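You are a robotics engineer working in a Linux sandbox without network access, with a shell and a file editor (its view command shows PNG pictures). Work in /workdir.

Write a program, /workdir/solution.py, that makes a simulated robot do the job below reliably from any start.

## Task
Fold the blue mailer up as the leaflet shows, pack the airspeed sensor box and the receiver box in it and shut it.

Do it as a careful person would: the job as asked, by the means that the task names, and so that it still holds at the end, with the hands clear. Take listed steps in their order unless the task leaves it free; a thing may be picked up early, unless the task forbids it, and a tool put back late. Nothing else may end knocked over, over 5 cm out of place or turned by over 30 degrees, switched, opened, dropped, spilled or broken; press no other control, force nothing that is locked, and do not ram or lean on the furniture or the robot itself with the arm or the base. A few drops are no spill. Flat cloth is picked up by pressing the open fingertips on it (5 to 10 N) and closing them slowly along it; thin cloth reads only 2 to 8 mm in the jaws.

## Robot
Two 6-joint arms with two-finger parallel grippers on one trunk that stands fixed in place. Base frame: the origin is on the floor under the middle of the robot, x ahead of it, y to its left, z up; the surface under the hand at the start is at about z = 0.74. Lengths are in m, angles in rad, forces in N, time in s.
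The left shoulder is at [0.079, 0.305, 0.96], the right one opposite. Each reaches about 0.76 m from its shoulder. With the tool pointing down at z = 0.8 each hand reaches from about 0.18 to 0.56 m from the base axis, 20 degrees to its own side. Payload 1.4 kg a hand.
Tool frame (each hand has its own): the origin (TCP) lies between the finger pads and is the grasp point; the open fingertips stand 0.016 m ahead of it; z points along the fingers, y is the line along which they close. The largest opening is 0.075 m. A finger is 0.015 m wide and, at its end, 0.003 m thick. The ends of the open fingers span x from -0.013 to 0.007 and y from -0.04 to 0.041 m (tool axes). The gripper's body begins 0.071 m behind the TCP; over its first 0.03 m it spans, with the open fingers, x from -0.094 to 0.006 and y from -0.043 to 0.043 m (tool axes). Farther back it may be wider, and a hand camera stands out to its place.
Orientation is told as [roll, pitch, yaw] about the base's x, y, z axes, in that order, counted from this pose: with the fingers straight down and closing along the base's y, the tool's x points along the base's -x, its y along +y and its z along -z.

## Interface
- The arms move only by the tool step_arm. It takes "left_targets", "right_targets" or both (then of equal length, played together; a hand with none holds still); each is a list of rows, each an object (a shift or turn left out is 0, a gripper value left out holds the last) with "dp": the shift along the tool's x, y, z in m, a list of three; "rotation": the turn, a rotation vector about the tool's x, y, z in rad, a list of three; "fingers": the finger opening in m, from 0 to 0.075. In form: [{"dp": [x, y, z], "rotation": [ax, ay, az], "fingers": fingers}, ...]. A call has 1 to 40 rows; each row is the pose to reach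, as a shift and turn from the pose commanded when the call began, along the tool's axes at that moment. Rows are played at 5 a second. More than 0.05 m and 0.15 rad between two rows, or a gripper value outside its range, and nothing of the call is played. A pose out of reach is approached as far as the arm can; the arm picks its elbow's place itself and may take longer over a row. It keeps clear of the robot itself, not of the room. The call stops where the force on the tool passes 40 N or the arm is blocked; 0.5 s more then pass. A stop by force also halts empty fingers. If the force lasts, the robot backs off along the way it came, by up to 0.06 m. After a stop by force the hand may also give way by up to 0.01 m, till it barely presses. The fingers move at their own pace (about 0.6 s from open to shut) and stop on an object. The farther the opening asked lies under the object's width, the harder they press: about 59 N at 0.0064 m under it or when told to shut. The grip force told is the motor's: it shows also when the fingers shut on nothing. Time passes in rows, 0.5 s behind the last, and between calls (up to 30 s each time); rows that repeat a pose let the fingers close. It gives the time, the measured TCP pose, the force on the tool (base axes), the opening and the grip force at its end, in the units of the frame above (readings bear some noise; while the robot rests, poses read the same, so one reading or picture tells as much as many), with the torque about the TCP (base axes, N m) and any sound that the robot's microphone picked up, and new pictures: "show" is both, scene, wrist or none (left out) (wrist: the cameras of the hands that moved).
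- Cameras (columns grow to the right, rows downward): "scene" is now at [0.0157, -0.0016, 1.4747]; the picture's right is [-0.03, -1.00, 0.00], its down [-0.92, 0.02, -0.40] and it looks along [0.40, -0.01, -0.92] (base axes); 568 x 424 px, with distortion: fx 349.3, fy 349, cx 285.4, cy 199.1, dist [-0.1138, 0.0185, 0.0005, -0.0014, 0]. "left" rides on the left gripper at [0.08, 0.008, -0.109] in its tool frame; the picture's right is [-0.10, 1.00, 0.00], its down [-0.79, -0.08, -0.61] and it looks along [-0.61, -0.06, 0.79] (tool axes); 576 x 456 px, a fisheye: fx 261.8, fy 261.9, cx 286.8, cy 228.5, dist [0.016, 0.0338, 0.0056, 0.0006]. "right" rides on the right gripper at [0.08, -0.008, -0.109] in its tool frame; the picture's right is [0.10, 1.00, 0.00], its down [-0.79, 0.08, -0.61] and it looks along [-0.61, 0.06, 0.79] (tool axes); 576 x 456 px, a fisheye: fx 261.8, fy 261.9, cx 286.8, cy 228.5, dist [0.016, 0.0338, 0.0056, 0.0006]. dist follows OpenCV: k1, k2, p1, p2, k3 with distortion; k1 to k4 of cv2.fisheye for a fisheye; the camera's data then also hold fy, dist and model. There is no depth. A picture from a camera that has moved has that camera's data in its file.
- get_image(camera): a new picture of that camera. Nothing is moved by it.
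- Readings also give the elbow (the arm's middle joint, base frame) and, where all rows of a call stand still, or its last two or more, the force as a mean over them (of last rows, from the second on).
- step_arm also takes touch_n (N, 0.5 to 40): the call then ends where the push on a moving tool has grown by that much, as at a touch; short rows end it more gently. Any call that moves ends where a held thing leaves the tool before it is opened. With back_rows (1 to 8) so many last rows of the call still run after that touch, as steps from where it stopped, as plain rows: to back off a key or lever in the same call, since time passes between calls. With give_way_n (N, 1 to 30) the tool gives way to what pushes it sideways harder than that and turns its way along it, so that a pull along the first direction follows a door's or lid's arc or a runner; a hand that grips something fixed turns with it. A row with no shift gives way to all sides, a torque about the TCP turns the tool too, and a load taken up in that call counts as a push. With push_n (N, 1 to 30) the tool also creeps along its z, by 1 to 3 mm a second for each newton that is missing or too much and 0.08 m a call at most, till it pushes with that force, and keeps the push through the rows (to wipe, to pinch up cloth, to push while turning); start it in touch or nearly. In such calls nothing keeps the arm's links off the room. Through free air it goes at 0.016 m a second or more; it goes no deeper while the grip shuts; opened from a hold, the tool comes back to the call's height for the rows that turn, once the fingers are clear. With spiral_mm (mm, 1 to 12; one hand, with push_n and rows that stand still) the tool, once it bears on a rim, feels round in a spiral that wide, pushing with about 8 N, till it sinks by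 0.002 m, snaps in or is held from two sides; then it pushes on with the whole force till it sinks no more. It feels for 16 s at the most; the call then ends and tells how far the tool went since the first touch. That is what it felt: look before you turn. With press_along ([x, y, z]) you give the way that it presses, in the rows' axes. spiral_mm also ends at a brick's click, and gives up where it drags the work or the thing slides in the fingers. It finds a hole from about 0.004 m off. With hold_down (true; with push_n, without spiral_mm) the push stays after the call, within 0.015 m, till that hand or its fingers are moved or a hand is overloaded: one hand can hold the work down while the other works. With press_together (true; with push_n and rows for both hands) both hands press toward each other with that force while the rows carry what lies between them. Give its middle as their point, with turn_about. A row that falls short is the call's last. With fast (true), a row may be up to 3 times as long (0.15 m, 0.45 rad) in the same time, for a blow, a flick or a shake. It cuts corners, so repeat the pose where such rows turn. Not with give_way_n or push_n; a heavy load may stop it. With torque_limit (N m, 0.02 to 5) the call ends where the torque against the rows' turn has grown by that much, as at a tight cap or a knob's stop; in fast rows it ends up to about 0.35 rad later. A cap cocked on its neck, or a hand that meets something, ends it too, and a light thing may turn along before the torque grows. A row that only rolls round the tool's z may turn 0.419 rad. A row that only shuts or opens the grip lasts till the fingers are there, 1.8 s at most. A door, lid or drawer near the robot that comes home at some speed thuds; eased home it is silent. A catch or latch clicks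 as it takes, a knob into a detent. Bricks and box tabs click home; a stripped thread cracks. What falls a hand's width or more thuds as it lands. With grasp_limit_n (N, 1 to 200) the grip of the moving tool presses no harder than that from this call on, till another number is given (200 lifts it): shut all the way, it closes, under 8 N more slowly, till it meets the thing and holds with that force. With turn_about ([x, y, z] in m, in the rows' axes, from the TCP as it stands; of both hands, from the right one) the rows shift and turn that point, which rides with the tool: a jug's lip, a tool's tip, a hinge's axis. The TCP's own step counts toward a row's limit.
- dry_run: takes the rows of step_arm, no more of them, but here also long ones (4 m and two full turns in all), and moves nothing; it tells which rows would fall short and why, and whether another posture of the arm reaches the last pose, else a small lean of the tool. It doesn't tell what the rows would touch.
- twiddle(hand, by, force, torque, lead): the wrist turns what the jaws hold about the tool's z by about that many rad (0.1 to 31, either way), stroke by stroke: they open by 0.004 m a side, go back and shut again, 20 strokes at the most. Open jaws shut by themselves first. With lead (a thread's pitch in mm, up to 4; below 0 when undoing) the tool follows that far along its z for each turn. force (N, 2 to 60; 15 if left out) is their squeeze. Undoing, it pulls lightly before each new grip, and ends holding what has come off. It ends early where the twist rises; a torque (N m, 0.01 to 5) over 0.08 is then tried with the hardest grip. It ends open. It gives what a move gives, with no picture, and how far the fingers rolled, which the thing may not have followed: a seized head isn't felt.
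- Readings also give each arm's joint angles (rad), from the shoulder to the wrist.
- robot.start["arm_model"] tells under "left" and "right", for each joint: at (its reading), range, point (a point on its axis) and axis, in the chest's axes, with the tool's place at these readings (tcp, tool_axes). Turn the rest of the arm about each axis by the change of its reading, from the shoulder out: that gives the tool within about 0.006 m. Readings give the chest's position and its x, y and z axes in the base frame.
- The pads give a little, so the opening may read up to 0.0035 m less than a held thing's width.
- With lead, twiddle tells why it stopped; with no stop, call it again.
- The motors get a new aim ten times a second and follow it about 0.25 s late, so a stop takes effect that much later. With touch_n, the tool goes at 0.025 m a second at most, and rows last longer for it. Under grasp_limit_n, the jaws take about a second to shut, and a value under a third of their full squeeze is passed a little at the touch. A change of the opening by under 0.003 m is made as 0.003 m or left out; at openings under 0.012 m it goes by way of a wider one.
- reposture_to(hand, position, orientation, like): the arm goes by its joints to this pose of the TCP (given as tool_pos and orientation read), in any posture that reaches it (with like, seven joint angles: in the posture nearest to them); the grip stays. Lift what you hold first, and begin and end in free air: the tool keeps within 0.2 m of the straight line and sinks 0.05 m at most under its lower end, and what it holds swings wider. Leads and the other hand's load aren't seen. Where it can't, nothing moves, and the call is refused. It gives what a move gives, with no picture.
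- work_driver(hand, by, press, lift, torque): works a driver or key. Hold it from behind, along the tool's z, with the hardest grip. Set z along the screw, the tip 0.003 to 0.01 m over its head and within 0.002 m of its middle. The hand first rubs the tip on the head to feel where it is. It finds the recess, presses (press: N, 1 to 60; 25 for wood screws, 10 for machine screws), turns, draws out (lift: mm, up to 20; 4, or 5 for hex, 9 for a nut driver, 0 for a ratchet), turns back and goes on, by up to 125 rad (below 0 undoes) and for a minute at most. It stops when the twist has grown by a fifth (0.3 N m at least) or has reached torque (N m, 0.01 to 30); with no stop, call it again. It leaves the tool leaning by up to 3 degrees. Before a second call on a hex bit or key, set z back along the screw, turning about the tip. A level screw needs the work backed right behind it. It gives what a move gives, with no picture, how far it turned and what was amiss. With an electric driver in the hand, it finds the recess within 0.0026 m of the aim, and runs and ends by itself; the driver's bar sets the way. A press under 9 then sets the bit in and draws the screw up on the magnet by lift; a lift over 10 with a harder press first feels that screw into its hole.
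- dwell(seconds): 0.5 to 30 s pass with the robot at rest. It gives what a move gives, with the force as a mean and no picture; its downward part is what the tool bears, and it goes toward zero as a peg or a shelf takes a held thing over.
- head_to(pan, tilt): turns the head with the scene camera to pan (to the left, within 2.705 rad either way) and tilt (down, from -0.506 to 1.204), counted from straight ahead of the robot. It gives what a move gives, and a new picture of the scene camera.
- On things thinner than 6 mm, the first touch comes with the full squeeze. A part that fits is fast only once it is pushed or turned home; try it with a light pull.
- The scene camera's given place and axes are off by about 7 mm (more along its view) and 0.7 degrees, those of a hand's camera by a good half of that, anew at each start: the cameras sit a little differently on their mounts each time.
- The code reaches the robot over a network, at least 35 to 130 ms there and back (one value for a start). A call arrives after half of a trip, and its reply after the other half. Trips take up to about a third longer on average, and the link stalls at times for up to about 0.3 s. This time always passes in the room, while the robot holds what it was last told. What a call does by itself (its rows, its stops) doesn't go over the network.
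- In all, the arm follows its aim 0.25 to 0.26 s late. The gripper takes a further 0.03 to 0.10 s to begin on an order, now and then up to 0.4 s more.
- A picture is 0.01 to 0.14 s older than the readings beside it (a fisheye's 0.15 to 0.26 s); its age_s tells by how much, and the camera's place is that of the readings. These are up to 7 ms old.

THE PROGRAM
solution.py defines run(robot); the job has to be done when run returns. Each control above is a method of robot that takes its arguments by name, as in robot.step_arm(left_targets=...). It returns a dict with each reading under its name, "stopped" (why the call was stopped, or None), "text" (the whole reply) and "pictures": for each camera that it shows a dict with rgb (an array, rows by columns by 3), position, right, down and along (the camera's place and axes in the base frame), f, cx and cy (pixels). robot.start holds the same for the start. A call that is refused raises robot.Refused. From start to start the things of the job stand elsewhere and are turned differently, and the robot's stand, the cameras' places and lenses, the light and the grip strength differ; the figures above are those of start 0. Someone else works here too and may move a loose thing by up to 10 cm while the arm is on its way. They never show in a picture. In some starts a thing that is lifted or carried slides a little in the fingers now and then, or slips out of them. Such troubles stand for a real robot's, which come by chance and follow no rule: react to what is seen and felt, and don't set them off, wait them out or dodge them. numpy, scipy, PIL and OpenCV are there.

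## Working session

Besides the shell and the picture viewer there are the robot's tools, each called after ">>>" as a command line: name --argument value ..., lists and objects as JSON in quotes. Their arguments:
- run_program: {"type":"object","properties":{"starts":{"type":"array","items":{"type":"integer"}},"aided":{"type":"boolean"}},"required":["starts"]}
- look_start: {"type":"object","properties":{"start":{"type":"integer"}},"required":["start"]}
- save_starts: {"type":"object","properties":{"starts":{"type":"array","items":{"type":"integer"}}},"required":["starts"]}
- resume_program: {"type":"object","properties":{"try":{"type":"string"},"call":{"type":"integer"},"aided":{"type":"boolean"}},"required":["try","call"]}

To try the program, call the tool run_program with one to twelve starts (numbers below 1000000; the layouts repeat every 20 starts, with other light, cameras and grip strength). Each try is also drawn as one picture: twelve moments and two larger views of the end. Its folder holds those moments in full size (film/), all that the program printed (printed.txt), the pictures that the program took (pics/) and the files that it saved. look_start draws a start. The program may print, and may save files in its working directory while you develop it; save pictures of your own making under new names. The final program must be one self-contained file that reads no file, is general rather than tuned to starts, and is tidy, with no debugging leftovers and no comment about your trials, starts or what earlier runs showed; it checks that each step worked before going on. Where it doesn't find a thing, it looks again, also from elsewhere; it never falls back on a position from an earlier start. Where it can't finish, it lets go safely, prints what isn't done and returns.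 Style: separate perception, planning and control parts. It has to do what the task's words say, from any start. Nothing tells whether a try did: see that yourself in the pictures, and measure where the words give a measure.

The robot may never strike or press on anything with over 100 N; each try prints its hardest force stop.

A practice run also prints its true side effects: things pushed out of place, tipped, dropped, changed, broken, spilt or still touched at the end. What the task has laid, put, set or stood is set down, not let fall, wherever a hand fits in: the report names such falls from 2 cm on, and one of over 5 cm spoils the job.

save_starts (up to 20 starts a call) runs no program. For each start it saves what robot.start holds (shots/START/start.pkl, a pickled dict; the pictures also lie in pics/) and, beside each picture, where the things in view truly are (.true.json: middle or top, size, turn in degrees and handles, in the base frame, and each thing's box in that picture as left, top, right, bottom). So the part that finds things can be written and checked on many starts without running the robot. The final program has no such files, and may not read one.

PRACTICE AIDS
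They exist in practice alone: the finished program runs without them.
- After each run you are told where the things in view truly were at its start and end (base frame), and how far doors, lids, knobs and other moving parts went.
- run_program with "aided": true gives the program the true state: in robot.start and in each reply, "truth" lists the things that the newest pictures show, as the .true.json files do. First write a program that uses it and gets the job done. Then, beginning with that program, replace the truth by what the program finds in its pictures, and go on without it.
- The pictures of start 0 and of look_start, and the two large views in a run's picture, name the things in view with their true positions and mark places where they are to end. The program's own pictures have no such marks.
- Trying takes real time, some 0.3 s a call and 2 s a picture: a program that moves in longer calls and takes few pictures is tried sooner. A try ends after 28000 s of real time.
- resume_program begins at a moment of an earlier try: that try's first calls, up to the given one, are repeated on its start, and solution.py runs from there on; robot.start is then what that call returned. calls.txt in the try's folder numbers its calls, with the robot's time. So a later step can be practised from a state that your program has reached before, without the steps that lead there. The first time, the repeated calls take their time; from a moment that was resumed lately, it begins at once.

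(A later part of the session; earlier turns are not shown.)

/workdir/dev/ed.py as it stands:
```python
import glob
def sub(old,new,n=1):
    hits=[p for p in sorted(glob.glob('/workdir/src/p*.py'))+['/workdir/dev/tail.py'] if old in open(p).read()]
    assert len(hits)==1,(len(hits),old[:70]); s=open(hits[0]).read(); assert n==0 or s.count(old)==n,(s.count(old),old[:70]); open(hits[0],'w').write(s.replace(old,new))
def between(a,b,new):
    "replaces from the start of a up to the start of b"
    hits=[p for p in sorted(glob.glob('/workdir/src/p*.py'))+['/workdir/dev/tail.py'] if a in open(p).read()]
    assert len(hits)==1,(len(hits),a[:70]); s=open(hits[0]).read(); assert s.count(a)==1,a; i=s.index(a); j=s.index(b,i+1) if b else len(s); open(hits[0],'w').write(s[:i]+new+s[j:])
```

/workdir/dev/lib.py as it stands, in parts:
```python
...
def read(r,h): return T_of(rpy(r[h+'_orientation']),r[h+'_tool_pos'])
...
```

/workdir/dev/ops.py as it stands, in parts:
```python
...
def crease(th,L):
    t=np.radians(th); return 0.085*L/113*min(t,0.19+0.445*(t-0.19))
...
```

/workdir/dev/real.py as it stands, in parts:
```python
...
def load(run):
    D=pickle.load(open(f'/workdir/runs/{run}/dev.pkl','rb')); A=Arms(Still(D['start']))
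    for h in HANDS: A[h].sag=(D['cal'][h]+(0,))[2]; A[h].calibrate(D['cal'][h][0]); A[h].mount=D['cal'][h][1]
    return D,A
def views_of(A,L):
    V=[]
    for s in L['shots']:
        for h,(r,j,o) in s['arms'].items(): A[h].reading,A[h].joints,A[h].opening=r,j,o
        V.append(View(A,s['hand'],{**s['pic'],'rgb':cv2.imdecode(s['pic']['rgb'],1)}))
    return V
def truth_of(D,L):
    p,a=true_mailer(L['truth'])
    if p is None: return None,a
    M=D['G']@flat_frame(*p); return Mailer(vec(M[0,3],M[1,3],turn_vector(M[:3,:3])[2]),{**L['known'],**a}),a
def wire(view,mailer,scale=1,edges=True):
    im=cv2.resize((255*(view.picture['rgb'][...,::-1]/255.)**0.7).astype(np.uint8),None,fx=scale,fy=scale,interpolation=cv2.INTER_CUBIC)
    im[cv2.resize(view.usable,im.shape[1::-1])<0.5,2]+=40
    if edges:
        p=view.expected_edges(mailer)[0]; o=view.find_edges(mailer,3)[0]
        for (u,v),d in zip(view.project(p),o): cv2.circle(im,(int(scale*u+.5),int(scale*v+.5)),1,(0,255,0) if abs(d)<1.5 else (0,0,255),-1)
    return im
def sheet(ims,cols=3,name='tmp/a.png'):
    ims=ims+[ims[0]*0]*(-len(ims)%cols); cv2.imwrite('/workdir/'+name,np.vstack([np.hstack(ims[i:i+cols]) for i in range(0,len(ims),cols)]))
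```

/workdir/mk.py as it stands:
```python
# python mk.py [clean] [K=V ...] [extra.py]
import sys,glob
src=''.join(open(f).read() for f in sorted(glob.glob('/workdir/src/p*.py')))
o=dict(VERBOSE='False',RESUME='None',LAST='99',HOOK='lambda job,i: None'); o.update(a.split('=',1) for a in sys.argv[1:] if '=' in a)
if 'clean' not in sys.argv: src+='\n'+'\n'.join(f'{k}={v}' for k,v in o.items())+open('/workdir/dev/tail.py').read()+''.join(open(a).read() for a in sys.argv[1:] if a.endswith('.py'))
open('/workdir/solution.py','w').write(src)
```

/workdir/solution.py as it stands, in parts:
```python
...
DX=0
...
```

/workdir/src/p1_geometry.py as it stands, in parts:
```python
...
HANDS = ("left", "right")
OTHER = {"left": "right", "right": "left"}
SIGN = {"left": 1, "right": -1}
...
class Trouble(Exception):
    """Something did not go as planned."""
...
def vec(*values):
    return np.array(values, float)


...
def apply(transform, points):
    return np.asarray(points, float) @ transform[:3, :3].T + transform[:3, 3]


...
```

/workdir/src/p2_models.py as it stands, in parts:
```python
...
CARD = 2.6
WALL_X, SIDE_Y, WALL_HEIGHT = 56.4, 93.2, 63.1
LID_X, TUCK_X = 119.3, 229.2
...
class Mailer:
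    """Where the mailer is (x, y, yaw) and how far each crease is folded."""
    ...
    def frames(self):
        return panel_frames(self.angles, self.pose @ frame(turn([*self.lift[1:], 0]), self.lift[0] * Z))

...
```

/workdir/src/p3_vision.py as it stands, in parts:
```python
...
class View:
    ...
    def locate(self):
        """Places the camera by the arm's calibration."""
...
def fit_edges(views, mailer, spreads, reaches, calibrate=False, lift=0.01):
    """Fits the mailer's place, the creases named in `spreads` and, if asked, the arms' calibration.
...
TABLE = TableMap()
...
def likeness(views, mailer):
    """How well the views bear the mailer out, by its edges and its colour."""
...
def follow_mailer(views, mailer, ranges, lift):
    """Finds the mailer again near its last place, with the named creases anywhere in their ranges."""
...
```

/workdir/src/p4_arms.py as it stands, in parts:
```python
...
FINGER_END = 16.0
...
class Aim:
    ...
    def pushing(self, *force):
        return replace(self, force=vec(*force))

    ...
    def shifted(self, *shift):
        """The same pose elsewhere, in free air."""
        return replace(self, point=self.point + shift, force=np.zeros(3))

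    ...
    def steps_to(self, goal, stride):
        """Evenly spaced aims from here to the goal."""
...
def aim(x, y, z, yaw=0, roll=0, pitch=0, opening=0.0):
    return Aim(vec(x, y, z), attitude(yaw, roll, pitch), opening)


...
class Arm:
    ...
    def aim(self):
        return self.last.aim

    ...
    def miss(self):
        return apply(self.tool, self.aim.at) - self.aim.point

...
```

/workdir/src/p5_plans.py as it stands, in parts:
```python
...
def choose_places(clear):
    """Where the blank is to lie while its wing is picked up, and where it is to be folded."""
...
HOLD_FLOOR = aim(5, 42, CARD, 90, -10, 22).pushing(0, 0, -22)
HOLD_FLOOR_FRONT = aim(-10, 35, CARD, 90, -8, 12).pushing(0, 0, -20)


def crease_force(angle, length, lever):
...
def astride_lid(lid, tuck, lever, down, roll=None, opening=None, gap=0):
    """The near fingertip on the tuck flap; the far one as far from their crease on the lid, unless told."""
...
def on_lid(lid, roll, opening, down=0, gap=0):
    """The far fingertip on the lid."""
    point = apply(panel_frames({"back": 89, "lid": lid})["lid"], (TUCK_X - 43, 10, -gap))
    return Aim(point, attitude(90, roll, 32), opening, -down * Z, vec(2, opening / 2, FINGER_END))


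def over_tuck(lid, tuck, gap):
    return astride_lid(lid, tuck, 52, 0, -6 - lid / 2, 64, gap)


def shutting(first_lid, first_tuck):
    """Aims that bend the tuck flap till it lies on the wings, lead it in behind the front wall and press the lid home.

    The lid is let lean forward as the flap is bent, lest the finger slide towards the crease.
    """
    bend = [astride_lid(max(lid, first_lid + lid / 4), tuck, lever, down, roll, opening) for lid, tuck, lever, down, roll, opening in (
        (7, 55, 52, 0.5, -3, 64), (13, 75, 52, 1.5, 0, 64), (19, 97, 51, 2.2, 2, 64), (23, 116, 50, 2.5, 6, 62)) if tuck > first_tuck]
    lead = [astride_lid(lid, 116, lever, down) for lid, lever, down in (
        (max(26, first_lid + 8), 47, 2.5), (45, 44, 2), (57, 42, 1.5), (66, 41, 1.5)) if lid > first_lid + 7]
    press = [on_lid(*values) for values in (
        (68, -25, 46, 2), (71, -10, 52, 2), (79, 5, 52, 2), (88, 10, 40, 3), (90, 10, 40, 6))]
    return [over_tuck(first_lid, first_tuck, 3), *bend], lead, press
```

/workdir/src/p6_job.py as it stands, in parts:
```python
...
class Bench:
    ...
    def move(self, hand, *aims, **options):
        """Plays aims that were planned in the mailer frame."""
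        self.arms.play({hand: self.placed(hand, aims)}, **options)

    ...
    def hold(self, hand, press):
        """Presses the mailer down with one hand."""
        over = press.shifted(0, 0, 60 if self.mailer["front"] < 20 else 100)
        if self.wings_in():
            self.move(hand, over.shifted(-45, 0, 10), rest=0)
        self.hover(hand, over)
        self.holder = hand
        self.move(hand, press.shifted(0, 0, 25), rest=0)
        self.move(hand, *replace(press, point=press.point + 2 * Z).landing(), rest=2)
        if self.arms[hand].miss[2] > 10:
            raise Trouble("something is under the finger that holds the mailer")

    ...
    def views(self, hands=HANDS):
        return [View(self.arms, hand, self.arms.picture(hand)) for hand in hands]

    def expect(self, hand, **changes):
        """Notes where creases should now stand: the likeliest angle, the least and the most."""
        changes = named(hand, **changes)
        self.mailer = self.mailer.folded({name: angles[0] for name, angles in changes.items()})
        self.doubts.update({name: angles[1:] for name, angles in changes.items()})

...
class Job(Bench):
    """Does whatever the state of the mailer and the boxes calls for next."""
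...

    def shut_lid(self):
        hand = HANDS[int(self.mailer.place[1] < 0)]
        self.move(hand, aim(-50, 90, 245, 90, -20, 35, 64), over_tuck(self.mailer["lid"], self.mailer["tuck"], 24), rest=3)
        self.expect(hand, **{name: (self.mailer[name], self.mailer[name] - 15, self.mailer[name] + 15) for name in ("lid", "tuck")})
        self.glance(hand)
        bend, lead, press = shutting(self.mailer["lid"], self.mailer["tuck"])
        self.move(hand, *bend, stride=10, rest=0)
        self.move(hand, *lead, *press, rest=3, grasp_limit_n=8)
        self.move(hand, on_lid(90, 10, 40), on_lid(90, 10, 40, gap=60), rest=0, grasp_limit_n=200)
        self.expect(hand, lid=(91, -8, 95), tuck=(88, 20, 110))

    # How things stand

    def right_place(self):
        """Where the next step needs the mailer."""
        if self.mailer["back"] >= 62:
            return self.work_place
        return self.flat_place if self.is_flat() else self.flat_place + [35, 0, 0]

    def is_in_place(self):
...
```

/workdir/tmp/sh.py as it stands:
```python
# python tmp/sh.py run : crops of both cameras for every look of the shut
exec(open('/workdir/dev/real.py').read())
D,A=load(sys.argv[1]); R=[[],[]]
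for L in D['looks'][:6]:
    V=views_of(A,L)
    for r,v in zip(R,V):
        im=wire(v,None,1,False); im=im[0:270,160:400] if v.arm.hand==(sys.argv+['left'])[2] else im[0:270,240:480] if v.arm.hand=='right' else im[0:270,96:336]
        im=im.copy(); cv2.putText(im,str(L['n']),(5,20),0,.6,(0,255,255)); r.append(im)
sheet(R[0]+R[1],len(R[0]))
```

```bash
cd /workdir && cat > tmp/z.py <<'EOF'
exec(open('/workdir/dev/real.py').read())
import json
for f in sorted(glob.glob('/workdir/runs/0[89]*_start*/dev.pkl')):
    D=pickle.load(open(f,'rb')); c=D.get('clear')
    if c is None: continue
    s=f.split('start')[1].split('/')[0]
    if s in globals().setdefault('seen',set()): continue
    seen.add(s); fl,w=choose_places(c); x,y=TABLE.cells[:,0,0],TABLE.cells[0,:,1]
    print(s,w[1],[int(x[c[:,np.abs(y-w[1]-d)<12].mean(1)>.8].max()) for d in (-200,-130,-60,0,60,130,200)],end=' ; ')
EOF
python tmp/z.py; cp start0/pics/000_scene.png tmp/a.png
```

```text
1 -20.0 [584, 584, 580, 580, 580, 756, 756] ; 4 66.0 [712, 564, 568, 572, 576, 580, 588] ; 6 0.0 [684, 680, 680, 680, 680, 728, 756] ; 9 -36.0 [636, 636, 632, 632, 632, 628, 756] ; 13 -36.0 [632, 632, 628, 628, 624, 624, 628] ; 16 66.0 [680, 680, 680, 680, 680, 680, 712] ; 18 -36.0 [704, 712, 720, 688, 728, 732, 748] ; 
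```

View /workdir/runs/098_start16/film/11_904s.png

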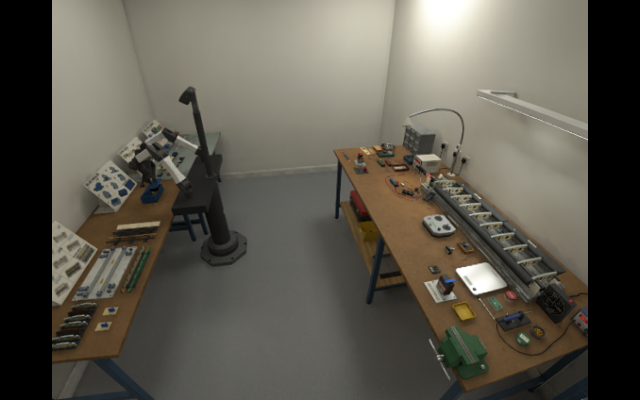

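```bash
cd /workdir && cat > tmp/z.py <<'EOF'
exec(open('/workdir/dev/real.py').read())
D,A=load('098_start16'); L=[L for L in D['looks'] if L['n']==413][0]; W=views_of(A,L); T,_=truth_of(D,L); ims=[]
P=Mailer(*L['prior']); tip=lambda m: apply(m.frames['tuck'],(288,0,1.3))
def rep(m,sh): print(m.place-T.place,'L %.1f/%.1f T %.1f/%.1f'%(m['lid'],T['lid'],m['tuck'],T['tuck']),tip(m)-tip(T),round(sh,2),round(likeness(W,m))); ims.append(wire(W[0],m,1.6)[0:480,200:700])
rep(P,0)
rep(*follow_mailer(W,P,L['doubts'],.2))
W[0].play=np.zeros(6); W[0].locate()
rep(*fit_edges(W,P,dict(lid=5,tuck=5),(24,16,10,6,4,3),lift=.2))
sheet(ims,3)
EOF
python tmp/z.py
```

```text
[-0.6  0.4  0.1] L 4.5/1.4 T 42.3/39.2 [-5.1  0.3 -3.4] 0 103
[-1.4 -2.4 -2.1] L 0.9/1.4 T 52.2/39.2 [-3.4 -2.8 -8.1] 0.45 165
[ 0.8 -3.7 -0. ] L 3.4/1.4 T 41.4/39.2 [-0.2 -3.7 -1.9] 0.57 173
```

View /workdir/tmp/a.png

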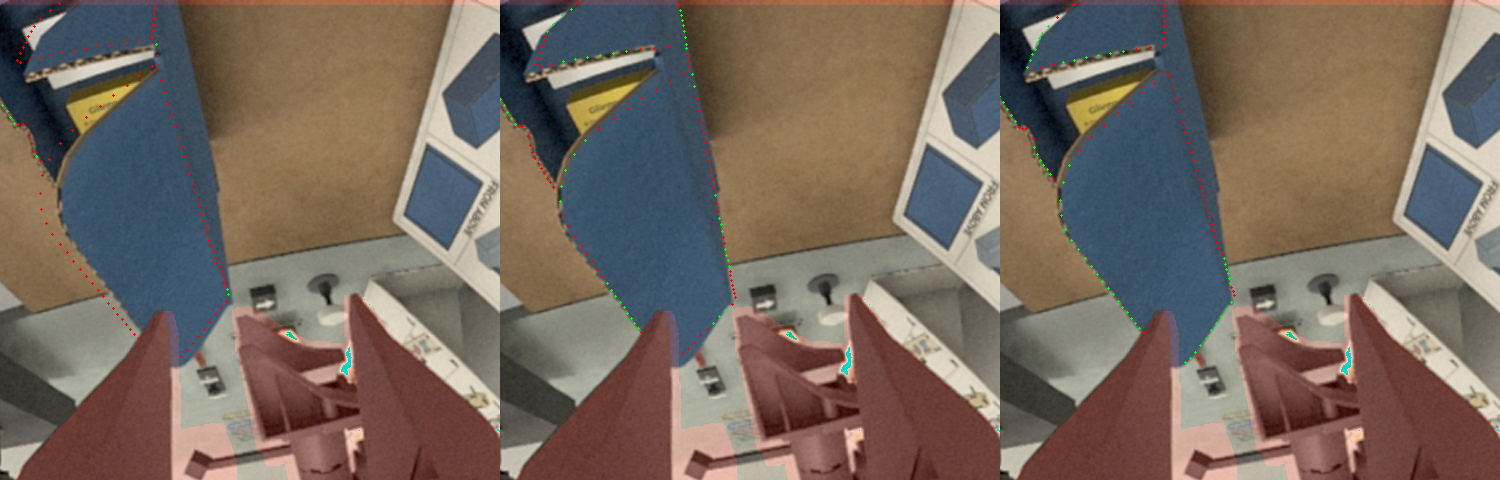

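```bash
cd /workdir && python - <<'EOF'
import sys; sys.path.insert(0,'/workdir/dev')
from ed import *
between('def over_tuck(',None,'''def shutting(first_lid, first_tuck):
    """Aims to the tuck flap; that bend it till it lies on the wings and take the fold between the fingers;
    that lead it in behind the front wall; and that press the lid home.

    The lid is let lean forward as the flap is bent, lest the finger slide towards the crease.
    """
    start = astride_lid(first_lid, first_tuck, 48, 0, -6 - first_lid / 2, 66, gap=10)
    bend = [astride_lid(max(lid, first_lid + lid / 4), tuck, 48, down, roll, 66).pushing(ahead, 0, -down)
            for lid, tuck, ahead, down, roll in ((9, 55, 0.3, 0.7, -3), (15, 75, 0.8, 1.8, 0), (20, 97, 1.3, 2.2, 2), (22, 116, 2, 2.5, 6))
            if tuck > first_tuck]
    lead = [astride_lid(lid, 116, lever, down) for lid, lever, down in (
        (max(24, first_lid + 6), 48, 2), (45, 45, 1.5), (57, 43, 1.5), (66, 42, 1.5)) if lid > first_lid + 5]
    press = [on_lid(*values) for values in (
        (68, -25, 46, 2), (71, -10, 52, 2), (79, 5, 52, 2), (88, 10, 40, 3), (90, 10, 40, 6))]
    return [aim(-50, 90, 245, 90, -20, 35, 66), start.shifted(-10, 10, 20), start], bend + lead[:1], lead[1:], press
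''')
sub('''HOLD_FLOOR_FRONT = aim(-10, 35, CARD, 90, -8, 12).pushing(0, 0, -20)
''','''HOLD_FLOOR_FRONT = aim(-10, 35, CARD, 90, -8, 12).pushing(0, 0, -20)
HOLD_FRONT_EDGE = replace(aim(-WALL_X, 45, WALL_HEIGHT + CARD / 2, 0, 52, 16), at=vec(-2, 0, FINGER_END)).pushing(2, 0, -13)
''')
sub('''        if self.arms[hand].miss[2] > 10:
            raise Trouble("something is under the finger that holds the mailer")''','''        if abs(self.arms[hand].miss[2]) > 10:
            raise Trouble("the finger that holds the mailer has not come down in its place")''')
between('    def shut_lid(self):','    # How things stand','''    def shut_lid(self):
        hand = HANDS[int(self.mailer.place[1] < 0)]
        self.hold(OTHER[hand], HOLD_FRONT_EDGE)
        near, bend, lead, press = shutting(self.mailer["lid"], self.mailer["tuck"])
        self.move(hand, *near)
        self.move(hand, *bend, stride=12, rest=0, grasp_limit_n=8)
        self.holder = None
        self.move(OTHER[hand], HOLD_FRONT_EDGE.shifted(0, 0, 5), HOLD_FRONT_EDGE.shifted(-15, 60, 25), stride=40, rest=0)
        self.move(hand, *lead, *press, rest=3)
        self.move(hand, on_lid(90, 10, 40), on_lid(90, 10, 40, gap=60), rest=0, grasp_limit_n=200)
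        self.expect(hand, lid=(91, -8, 95), tuck=(88, 20, 110))

''')
EOF
cat > tmp/x.py <<'EOF'

def shut_lid(self):
    hand = HANDS[int(self.mailer.place[1] < 0)]
    self.hold(OTHER[hand], HOLD_FRONT_EDGE); self.views()
    self.mailer=replace(self.mailer,place=self.mailer.place+[DX,0,0])
    near, bend, lead, press = shutting(self.mailer["lid"], self.mailer["tuck"])
    self.move(hand, *near); self.views()
    self.move(hand, *bend, stride=12, rest=0, grasp_limit_n=8); self.views()
    self.holder = None
    self.move(OTHER[hand], HOLD_FRONT_EDGE.shifted(0, 0, 5), HOLD_FRONT_EDGE.shifted(-15, 60, 25), stride=40, rest=0); self.views()
    self.move(hand, *lead[:-1], rest=0); self.views()
    self.move(hand, lead[-1], *press, rest=3)
    self.move(hand, on_lid(90, 10, 40), on_lid(90, 10, 40, gap=60), rest=0, grasp_limit_n=200)
    raise Trouble("x")
Job.shut_lid=shut_lid
Job.attempt=lambda s,step,*a: step(*a)
EOF
python mk.py "RESUME=('090_start16',410)" DX=0 tmp/x.py; cat dev/mock3.py | head -30
```

```text
# python dev/mock3.py y0 [x0]: plays all steps after the survey on ideal arms; reports reach, chest and hand gaps
import sys; sys.path.insert(0,'/workdir/dev')
import geo,numpy as np
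exec(open('/workdir/dev/real.py').read())
def M(T): T=T.copy(); T[:3,3]=T[:3,3]/1000+[0,0,.74]; return T
st=pickle.load(open('/workdir/shots/9/start.pkl','rb'))
class R:
    start=st; Refused=RuntimeError
def mock(y0,x0=None,steps=None):
    job=Job(R()); A=job.arms; W={}
    def play(paths,stride=30,rest=1,holding=False,**k):
        plans={h:A[h].plan(a,stride) for h,a in paths.items()}; n=max(map(len,plans.values())); W['t']=W.get('t',0)+.2*(n+rest)+.6
        for i in range(n-1,-1,-2):
            rows=[plans[h][min(i,len(plans[h])-1)] if h in plans else A[h].last for h in HANDS]; T=[A[h].chain.forward(r.joints)[0] for h,r in zip(HANDS,rows)]
            for h,r,t in zip(HANDS,rows,T):
                if h in plans:
                    W['lean']=max(W.get('lean',(0,)),(round(norm(turn_vector(t[:3,:3].T@r.aim.attitude))),h[0]))
                    if t[0,3]<330: W['chest']=min(W.get('chest',(99,)),(geo.chest(M(t),r.aim.opening/1000),h[0]))
            if norm(T[0][:3,3]-T[1][:3,3])<220: W['gap']=min(W.get('gap',(99,)),geo.handgap(M(T[0]),rows[0].aim.opening/1000,M(T[1]),rows[1].aim.opening/1000))
        for h,p in plans.items():
            A[h].last=p[-1]; A[h].joints=p[-1].joints; A[h].opening=max(p[-1].aim.opening,W.get('w',2.2))
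    A.play=play; A.wait=lambda s:W.update(t=W['t']+s)
    def look(*a,**k): job.doubts={}; return 0
    job.look=look; job.views=lambda *a:[]; job.sight=lambda *a:0; job.sight_packed=lambda i,v:vars(i).update(packed=True); globals()['has_left']=lambda *a:False; job.better_spot=lambda i:None; L=job.latch_side; job.latch_side=lambda h:L(h) or True
    job.flat_place=vec(268,y0,5); job.work_place=vec(x0 or WORK_X,y0,0); job.mailer=Mailer(job.flat_place); job.withdraw(*HANDS)
    job.items[0].place=vec(545,y0+215,0); job.items[1].place=vec(510,y0-200,90); total=0
    for i in range(40):
        if steps: f,*a=steps(job,i) or [None]
        else: f,*a=next(job.open_steps(),[None])
        if not f: break
```

>>> resume_program --try "090_start16" --call 410 --aided true

```text
start 16: the program ran to its end; ended at 912 s after 21 calls; force stops 0; side effects: spares lid is still touched; picture: runs/099_start16/film.png
truly, at the start (base frame, m): blue mailer middle [0.33, 0.063, 0.741], turned -112.0 degrees; airspeed sensor box middle [0.54, 0.311, 0.749], turned 151.0 degrees; blue mailer inside top [0.334, 0.061, 0.743], turned -112.0 degrees; receiver box middle [0.476, -0.178, 0.749], turned 22.0 degrees; clamp bar middle [0.387, -0.465, 0.746], turned -90.0 degrees; blue mailer left front ear middle [0.293, 0.202, 0.741], turned to -0.0 degrees (shut 90.0, open 0.0); blue mailer left wall top middle [0.39, 0.211, 0.741], turned to 0.0 degrees (shut 90.0, open 0.0); peg strip middle [0.387, -0.615, 0.749], turned -90.0 degrees; blue mailer left outer wall middle [0.377, 0.179, 0.741], turned to -0.0 degrees (shut 90.0, open 0.0); blue mailer left inner wall middle [0.403, 0.243, 0.741], turned to 0.0 degrees (shut 90.0, open 0.0); battery pack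 middle [0.407, -0.315, 0.75], turned -86.0 degrees; blue mailer front wall middle [0.249, 0.096, 0.741], turned to 0.0 degrees (shut 90.0, open 0.0); blue mailer left back ear middle [0.454, 0.137, 0.741], turned to 0.0 degrees (shut 90.0, open 0.0); autopilot middle [0.512, -0.315, 0.748], turned -180.0 degrees; blue mailer back wall middle [0.412, 0.03, 0.741], turned to -0.0 degrees (shut 90.0, open 0.0); trailing edge strip middle [0.417, 0.462, 0.76], turned 0.0 degrees
truly, at the end (base frame, m): blue mailer middle [0.444, 0.061, 0.741], turned -91.0 degrees; airspeed sensor box middle [0.444, 0.093, 0.752], turned 179.0 degrees; receiver box middle [0.441, 0.032, 0.752], turned 0.0 degrees; blue mailer tuck flap middle [0.38, 0.062, 0.86], turned to 42.8 degrees (shut 90.0, open 0.0); blue mailer lid middle [0.454, 0.061, 0.835], turned to 55.3 degrees (shut 90.0, open 0.0); blue mailer left lid wing middle [0.442, 0.141, 0.816], turned to 95.9 degrees (shut 90.0, open 0.0); blue mailer right lid wing middle [0.439, -0.017, 0.816], turned to 98.7 degrees (shut 90.0, open 0.0); blue mailer front wall middle [0.388, 0.062, 0.773], turned to 90.9 degrees (shut 90.0, open 0.0); blue mailer left wall top middle [0.446, 0.152, 0.805], turned to 79.5 degrees (shut 90.0, open 0.0); blue mailer right outer wall middle [0.443, -0.032, 0.773], turned to 89.6 degrees (shut 90.0, open 0.0); blue mailer left front ear middle [0.415, 0.152, 0.771], turned to 89.5 degrees (shut 90.0, open 0.0); blue mailer left inner wall middle [0.446, 0.148, 0.775], turned to 99.8 degrees (shut 90.0, open 0.0); blue mailer left outer wall middle [0.446, 0.155, 0.773], turned to 89.7 degrees (shut 90.0, open 0.0); blue mailer back wall middle [0.5, 0.061, 0.773], turned to 91.2 degrees (shut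 90.0, open 0.0); battery pack middle [0.407, -0.315, 0.75], turned -86.0 degrees; autopilot middle [0.512, -0.315, 0.748], turned -180.0 degrees
truly, parts that move: blue mailer left front ear turns from 90 (shut) to 0 (open) degrees: -0 at the start, -0 to 89.5 on the way, 89.5 at the end; blue mailer left wall top turns from 90 (shut) to 0 (open) degrees: 0 at the start, 0 to 79.5 on the way, 79.5 at the end; blue mailer left outer wall turns from 90 (shut) to 0 (open) degrees: -0 at the start, -0 to 89.7 on the way, 89.7 at the end; blue mailer left inner wall turns from 90 (shut) to 0 (open) degrees: 0 at the start, 0 to 99.8 on the way, 99.8 at the end; blue mailer front wall turns from 90 (shut) to 0 (open) degrees: 0 at the start, 0 to 91.2 on the way, 90.9 at the end; blue mailer left back ear turns from 90 (shut) to 0 (open) degrees: 0 at the start, 0 to 0 on the way, 0 at the end; blue mailer back wall turns from 90 (shut) to 0 (open) degrees: -0 at the start, -0 to 91.2 on the way, 91.2 at the end; blue mailer right wall top turns from 90 (shut) to 0 (open) degrees: 80.6 at the start, 80.6 to 80.6 on the way, 80.6 at the end
shut_lid @410 (421 64 1) 
FAILED 431 Trouble('x')
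```

```bash
cd /workdir && python dev/tr.py 099_start16 | cut -c1-200; sed -i "s/for L in D\['looks'\]\[:6\]:/for L in [L for L in D['looks'] if len(L['shots'])==2][:6]:/; s/im\[0:270,240:480\] if v.arm.hand=='right' else im\[0:270,96:336\]/im[60:330,220:460]/" tmp/sh.py; python tmp/sh.py 099_start16
```

```text
-- shut_lid
411 t889 r[320 17 174] m[0 0 -1] w0 | (421 64 1.1)  lP=80 lW=96 T=39 rW=99 rP=81 lO=90 F=90 lI=100 L=1 rI=99 rO=90 B=91
412 t890 r[365 18 164] m[1 -0 1] w0 |   
414 t892 r[366 18 89] m[0 -1 -0] w0 |   rFE=90
415 t894 r[366 18 66] m[-1 -3 -3] f[2 0 -13] w0 |   F=91
418 t898 l[446 75 215] m[0 2 -1] w66 |   
421 t902 l[403 74 130] m[-11 2 8] f[0 0 -2] F[2 -1 -4] w52 |   T=95 L=36
424 t904 r[352 -42 89] m[-1 -2 -3] w0 | (422 64 1.1)  T=93
427 t906 l[380 73 83] m[-5 1 -4] f[0 0 -2] w46 | (444 63 -1.4)  T=68 L=71
430 t910 l[412 74 67] m[-1 1 4] f[0 0 -6] F[0 -1 -8] w41 |   T=43 L=87 lFE=90
431 t912 l[413 74 127] m[2 -0 -1] w42 |   L=55
```

View /workdir/tmp/a.png

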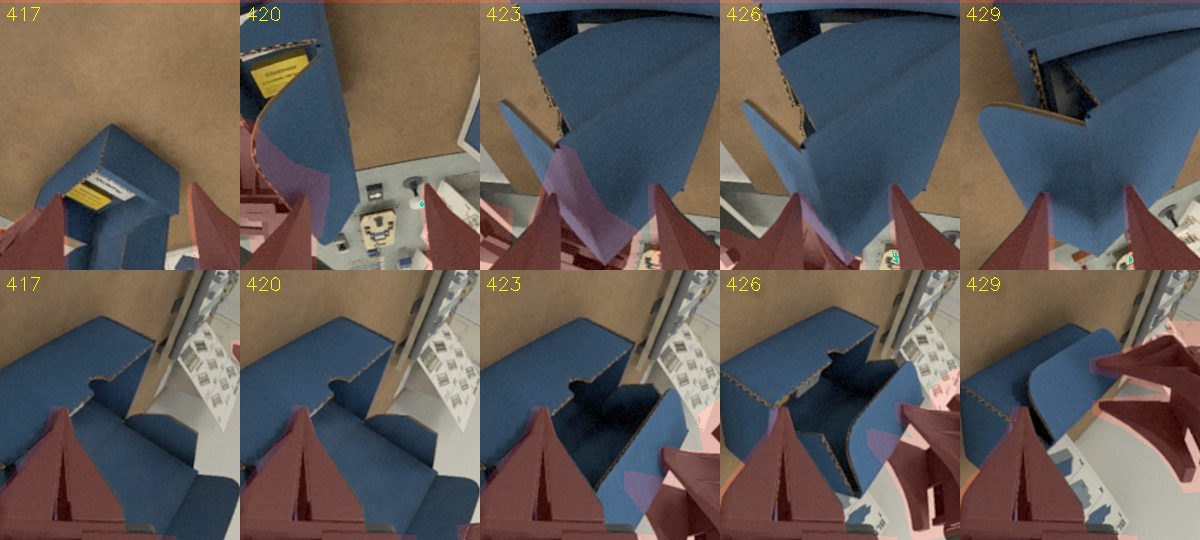

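```bash
cd /workdir && cat > tmp/x.py <<'EOF'

def shut_lid(self):
    hand = HANDS[int(self.mailer.place[1] < 0)]
    self.hold(OTHER[hand], HOLD_FRONT_EDGE)
    near, bend, lead, press = shutting(self.mailer["lid"], self.mailer["tuck"])
    self.move(hand, *near); self.views([OTHER[hand]])
    last=near[-1]
    for b in bend:
        for a in last.steps_to(b,14): self.move(hand, a, rest=0)
        last=b
    raise Trouble("x")
Job.shut_lid=shut_lid
Job.attempt=lambda s,step,*a: step(*a)
EOF
python mk.py "RESUME=('090_start16',410)" DX=0 tmp/x.py; cat > tmp/lam.py <<'EOF'
# near fingertip in the tuck's frame
exec(open('/workdir/dev/real.py').read()); np.set_printoptions(precision=1)
D=pickle.load(open(f'/workdir/runs/{sys.argv[1]}/dev.pkl','rb')); K={}; P=None; h=(sys.argv+['left'])[2]
for t in D['trace']:
    K.update(t['ang']); P=t['place'] if t['place'] is not None else P
    if h in t['hands'] and t['step']=='shut_lid' and P is not None:
        v=t['hands'][h]; f=Mailer(P,K).frames; s=SIGN[h]
        n=apply(v[6],(2,-s*v[3]/2,16)); fa=apply(v[6],(2,s*v[3]/2,16)); a=apply(inv(f['tuck']),n); b=apply(inv(f['lid']),fa)
        print(t['n'],f"t{t['time']:.1f} x{P[0]:.0f} L={K['lid']:.0f} T={K['tuck']:.0f}{'' if 'tuck' in t['ang'] else '?'} near {a[0]-TUCK_X:.0f}/{-a[2]:.0f} far {TUCK_X-b[0]:.0f}/{-b[2]:.0f} w{v[3]:.0f} g{v[4]:.0f} m",v[1][::2],'F',v[5][::2])
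EOF
```

```text
(no output)
```

>>> resume_program --try "090_start16" --call 410 --aided true

```text
start 16: the program ran to its end; ended at 908 s after 19 calls; force stops 0; side effects: spares front is still touched; spares lid is still touched; spares flap is still touched; picture: runs/100_start16/film.png
truly, at the start (base frame, m): blue mailer middle [0.33, 0.063, 0.741], turned -112.0 degrees; airspeed sensor box middle [0.54, 0.311, 0.749], turned 151.0 degrees; blue mailer inside top [0.334, 0.061, 0.743], turned -112.0 degrees; receiver box middle [0.476, -0.178, 0.749], turned 22.0 degrees; clamp bar middle [0.387, -0.465, 0.746], turned -90.0 degrees; blue mailer left front ear middle [0.293, 0.202, 0.741], turned to -0.0 degrees (shut 90.0, open 0.0); blue mailer left wall top middle [0.39, 0.211, 0.741], turned to 0.0 degrees (shut 90.0, open 0.0); peg strip middle [0.387, -0.615, 0.749], turned -90.0 degrees; blue mailer left outer wall middle [0.377, 0.179, 0.741], turned to -0.0 degrees (shut 90.0, open 0.0); blue mailer left inner wall middle [0.403, 0.243, 0.741], turned to 0.0 degrees (shut 90.0, open 0.0); battery pack middle [0.407, -0.315, 0.75], turned -86.0 degrees; blue mailer front wall middle [0.249, 0.096, 0.741], turned to 0.0 degrees (shut 90.0, open 0.0); blue mailer left back ear middle [0.454, 0.137, 0.741], turned to 0.0 degrees (shut 90.0, open 0.0); autopilot middle [0.512, -0.315, 0.748], turned -180.0 degrees; blue mailer back wall middle [0.412, 0.03, 0.741], turned to -0.0 degrees (shut 90.0, open 0.0); trailing edge strip middle [0.417, 0.462, 0.76], turned 0.0 degrees
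truly, at the end (base frame, m): blue mailer middle [0.422, 0.062, 0.741], turned -89.0 degrees; airspeed sensor box middle [0.421, 0.094, 0.752], turned -178.0 degrees; blue mailer inside top [0.426, 0.062, 0.743], turned -89.0 degrees; receiver box middle [0.419, 0.032, 0.752], turned 2.0 degrees; blue mailer tuck flap middle [0.409, 0.062, 0.881], turned to 112.7 degrees (shut 90.0, open 0.0); blue mailer lid middle [0.452, 0.063, 0.854], turned to 25.7 degrees (shut 90.0, open 0.0); blue mailer right front ear middle [0.393, -0.029, 0.771], turned to 89.5 degrees (shut 90.0, open 0.0); blue mailer front wall middle [0.366, 0.061, 0.773], turned to 91.2 degrees (shut 90.0, open 0.0); blue mailer left lid wing middle [0.43, 0.142, 0.843], turned to 96.0 degrees (shut 90.0, open 0.0); blue mailer right wall top middle [0.424, -0.028, 0.805], turned to 80.6 degrees (shut 90.0, open 0.0); blue mailer right inner wall middle [0.424, -0.024, 0.775], turned to 98.7 degrees (shut 90.0, open 0.0); blue mailer right lid wing middle [0.433, -0.016, 0.843], turned to 98.8 degrees (shut 90.0, open 0.0); blue mailer right outer wall middle [0.424, -0.032, 0.773], turned to 89.6 degrees (shut 90.0, open 0.0); blue mailer left wall top middle [0.42, 0.152, 0.805], turned to 79.5 degrees (shut 90.0, open 0.0); blue mailer back wall middle [0.478, 0.063, 0.773], turned to 91.2 degrees (shut 90.0, open 0.0); blue mailer left inner wall middle [0.42, 0.148, 0.775], turned to 99.8 degrees (shut 90.0, open 0.0)
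truly, parts that move: blue mailer left front ear turns from 90 (shut) to 0 (open) degrees: -0 at the start, -0 to -0 on the way, -0 at the end; blue mailer left wall top turns from 90 (shut) to 0 (open) degrees: 0 at the start, 0 to 79.5 on the way, 79.5 at the end; blue mailer left outer wall turns from 90 (shut) to 0 (open) degrees: -0 at the start, -0 to 89.7 on the way, 89.7 at the end; blue mailer left inner wall turns from 90 (shut) to 0 (open) degrees: 0 at the start, 0 to 99.8 on the way, 99.8 at the end; blue mailer front wall turns from 90 (shut) to 0 (open) degrees: 0 at the start, 0 to 91.2 on the way, 91.2 at the end; blue mailer left back ear turns from 90 (shut) to 0 (open) degrees: 0 at the start, 0 to 0 on the way, 0 at the end; blue mailer back wall turns from 90 (shut) to 0 (open) degrees: -0 at the start, -0 to 91.2 on the way, 91.2 at the end; blue mailer right wall top turns from 90 (shut) to 0 (open) degrees: 80.6 at the start, 80.6 to 80.6 on the way, 80.6 at the end
shut_lid @410 (421 64 1) 
FAILED 429 Trouble('x')
```

```bash
cd /workdir && python tmp/lam.py 100_start16; python tmp/lam.py 093_start16; python tmp/lam.py 099_start16
```

```text
416 t897.8 x421 L=1 T=39 near 48/7 far -49/41 w66 g0 m [ 0.7 -0.1] F [-0.1 -0.1]
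418 t898.6 x421 L=4 T=41 near 42/5 far -38/42 w66 g0 m [ 3.2 -1.5] F [-0.4  0.2]
419 t899.4 x421 L=7 T=43 near 39/5 far -30/42 w66 g0 m [4.6 0.1] F [-0.4 -0.3]
420 t900.2 x421 L=9 T=46 near 37/5 far -23/42 w66 g0 m [6.6 1.7] F [-0.6 -0.9]
421 t900.9 x421 L=12 T=48 near 33/4 far -15/43 w66 g0 m [8.4 3.5] F [-0.6 -1.7]
422 t901.7 x421 L=14 T=56 near 32/4 far -8/40 w66 g0 m [7.9 4.9] F [-0.3 -2.5]
423 t902.5 x421 L=18 T=62 near 31/3 far 1/36 w66 g0 m [5.6 4.6] F [ 0.2 -2.9]
424 t903.3 x421 L=21 T=71 near 30/2 far 12/33 w66 g0 m [3.  7.3] F [ 0.9 -4.1]
425 t904.1 x421 L=28 T=83 near 28/1 far 28/28 w66 g0 m [-3.4  4.4] F [ 1.9 -3.7]
426 t904.8 x421 L=30 T=94 near 28/1 far 39/25 w66 g1 m [-6.5  3.8] F [ 2.6 -3.7]
427 t905.6 x421 L=30 T=109 near 28/-1 far 49/24 w66 g1 m [-5.1  4.8] F [ 2.7 -4.1]
428 t906.9 x421 L=29 T=110 near 31/0 far 46/15 w58 g1 m [-4.1  5.2] F [ 1.6 -3.9]
429 t908.1 x421 L=26 T=113 near 39/1 far 44/2 w51 g2 m [-4.2  3.8] F [ 0.6 -3.1]
411 t889.6 x424 L=1 T=45 near 59/3 far -56/18 w59 g0 m [-1.6  3. ] F [ 0.5 -1.1]
412 t890.6 x424 L=3 T=56 near 57/4 far -37/13 w59 g0 m [-0.9  6.8] F [ 0.4 -2. ]
414 t891.4 x424 L=7 T=76 near 56/3 far -9/4 w59 g0 m [-4.1  2.6] F [ 0.6 -2.4]
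416 t892.2 x424 L=12 T=97 near 53/2 far 21/2 w59 g0 m [-4.1 -0.5] F [ 0.6 -2.5]
418 t893.1 x424 L=13 T=116 near 53/2 far 43/1 w56 g2 m [-1.7  4.3] F [ 0.2 -3.7]
421 t895.3 x425 L=30 T=116 near 40/1 far 39/1 w46 g4 m [-2.8  6.7] F [ 0.7 -4.1]
423 t896.6 x427 L=47 T=116 near 38/1 far 39/2 w46 g3 m [-2.7  3.1] F [ 0.8 -3.1]
426 t898.8 x435 L=63 T=105 near 33/2 far 32/2 w45 g1 m [-2.3  0.1] F [ 0.5 -2.2]
428 t900.4 x435 L=69 T=104 near 35/1 far 31/2 w46 g0 m [-2.1  1.1] F [ 0.8 -2.7]
430 t901.4 x436 L=72 T=103 near 26/7 far 32/3 w46 g0 m [-0.3 -0.6] F [-0.  -1.9]
432 t902.6 x436 L=72 T=102 near 17/15 far 34/3 w52 g0 m [2.2 1.3] F [-0.2 -2.2]
434 t903.9 x436 L=80 T=98 near -2/16 far 35/3 w52 g0 m [3.  0.2] F [-0.4 -1.9]
436 t905.2 x434 L=91 T=88 near -13/5 far 34/4 w40 g0 m [ 0.1 -2.7] F [-0.2 -2.1]
438 t906.3 x434 L=91 T=88 near -12/6 far 32/2 w40 g0 m [-1.  -1.5] F [ 0.  -5.5]
440 t908.1 x434 L=91 T=88 near -73/3 far 37/63 w40 g0 m [ 0.4 -0.7] F [-0.1  0.2]
441 t910.9 x434 L=91 T=88 near -86/53 far 0/71 w75 g0 m [-0.9 -0.6] F [0.1 0.2]
444 t915.4 x434 L=91 T=88? near -107/-94 far 95/50 w75 g0 m [-0.9 -0.5] F [0.2 0.1]
447 t918.5 x434 L=91 T=88 near -86/53 far 0/71 w75 g0 m [-0.4 -0.7] F [0.  0.2]
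418 t898.0 x421 L=1 T=39 near 47/6 far -48/40 w66 g0 m [ 0.1 -1.2] F [-0.   0.2]
421 t901.5 x421 L=36 T=95 near 24/0 far 39/9 w52 g2 m [-11.2   7.7] F [ 1.5 -4.4]
427 t906.1 x444 L=71 T=68 near 27/2 far 22/4 w46 g0 m [-5.2 -3.9] F [ 0.4 -0.9]
430 t910.0 x445 L=87 T=43 near 9/19 far 21/2 w41 g0 m [-1.3  4.1] F [ 0.4 -7.6]
431 t911.7 x444 L=55 T=43 near 31/12 far 6/4 w42 g0 m [ 1.8 -0.8] F [-0.3  0.4]
```

```bash
cd /workdir && ls && ls src dev tmp | head -120 && wc -l src/* && cat mk.py
```

```text
dev
mk.py
pics
runs
shots
solution.py
src
start0
tmp
dev:
__pycache__
cam.py
chk.py
ed.py
ev.py
geo.py
gripview.py
h.py
kcal.py
lib.py
mock.py
mock2.py
mock3.py
mos.py
ops.py
opt.py
outl.py
real.py
seq.py
show.py
st.py
stiff.py
tail.py
tips.py
tr.py
wr.py

src:
p1_geometry.py
p2_models.py
p3_vision.py
p4_arms.py
p5_plans.py
p6_job.py

tmp:
R.npy
a.png
b.png
c.png
c1.py
c2.py
c3.py
cal.pkl
cal9.pkl
cams.pkl
clean.py
e1.py
e2.py
e3.py
e4.py
e5.py
e6.py
e7.py
e8.py
e9.py
ev.pkl
exp1.py
ik.py
lam.py
lk.py
log.pkl
m0.png
m1.png
mean.png
o.txt
q.py
q2.py
sh.py
src_087
states.pkl
t.py
t1.py
t10.py
t11.py
t12.py
t13.py
t14.py
t15.py
t16.py
t17.py
t18.py
t19.py
t2.py
t20.py
t21.py
t22.py
t23.py
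t3.py
t4.py
t5.py
t6.py
t7.py
t8.py
t9.py
x.py
z.py
   98 src/p1_geometry.py
  171 src/p2_models.py
  389 src/p3_vision.py
  315 src/p4_arms.py
  350 src/p5_plans.py
  659 src/p6_job.py
 1982 total
# python mk.py [clean] [K=V ...] [extra.py]
import sys,glob
src=''.join(open(f).read() for f in sorted(glob.glob('/workdir/src/p*.py')))
o=dict(VERBOSE='False',RESUME='None',LAST='99',HOOK='lambda job,i: None'); o.update(a.split('=',1) for a in sys.argv[1:] if '=' in a)
if 'clean' not in sys.argv: src+='\n'+'\n'.join(f'{k}={v}' for k,v in o.items())+open('/workdir/dev/tail.py').read()+''.join(open(a).read() for a in sys.argv[1:] if a.endswith('.py'))
open('/workdir/solution.py','w').write(src)
```

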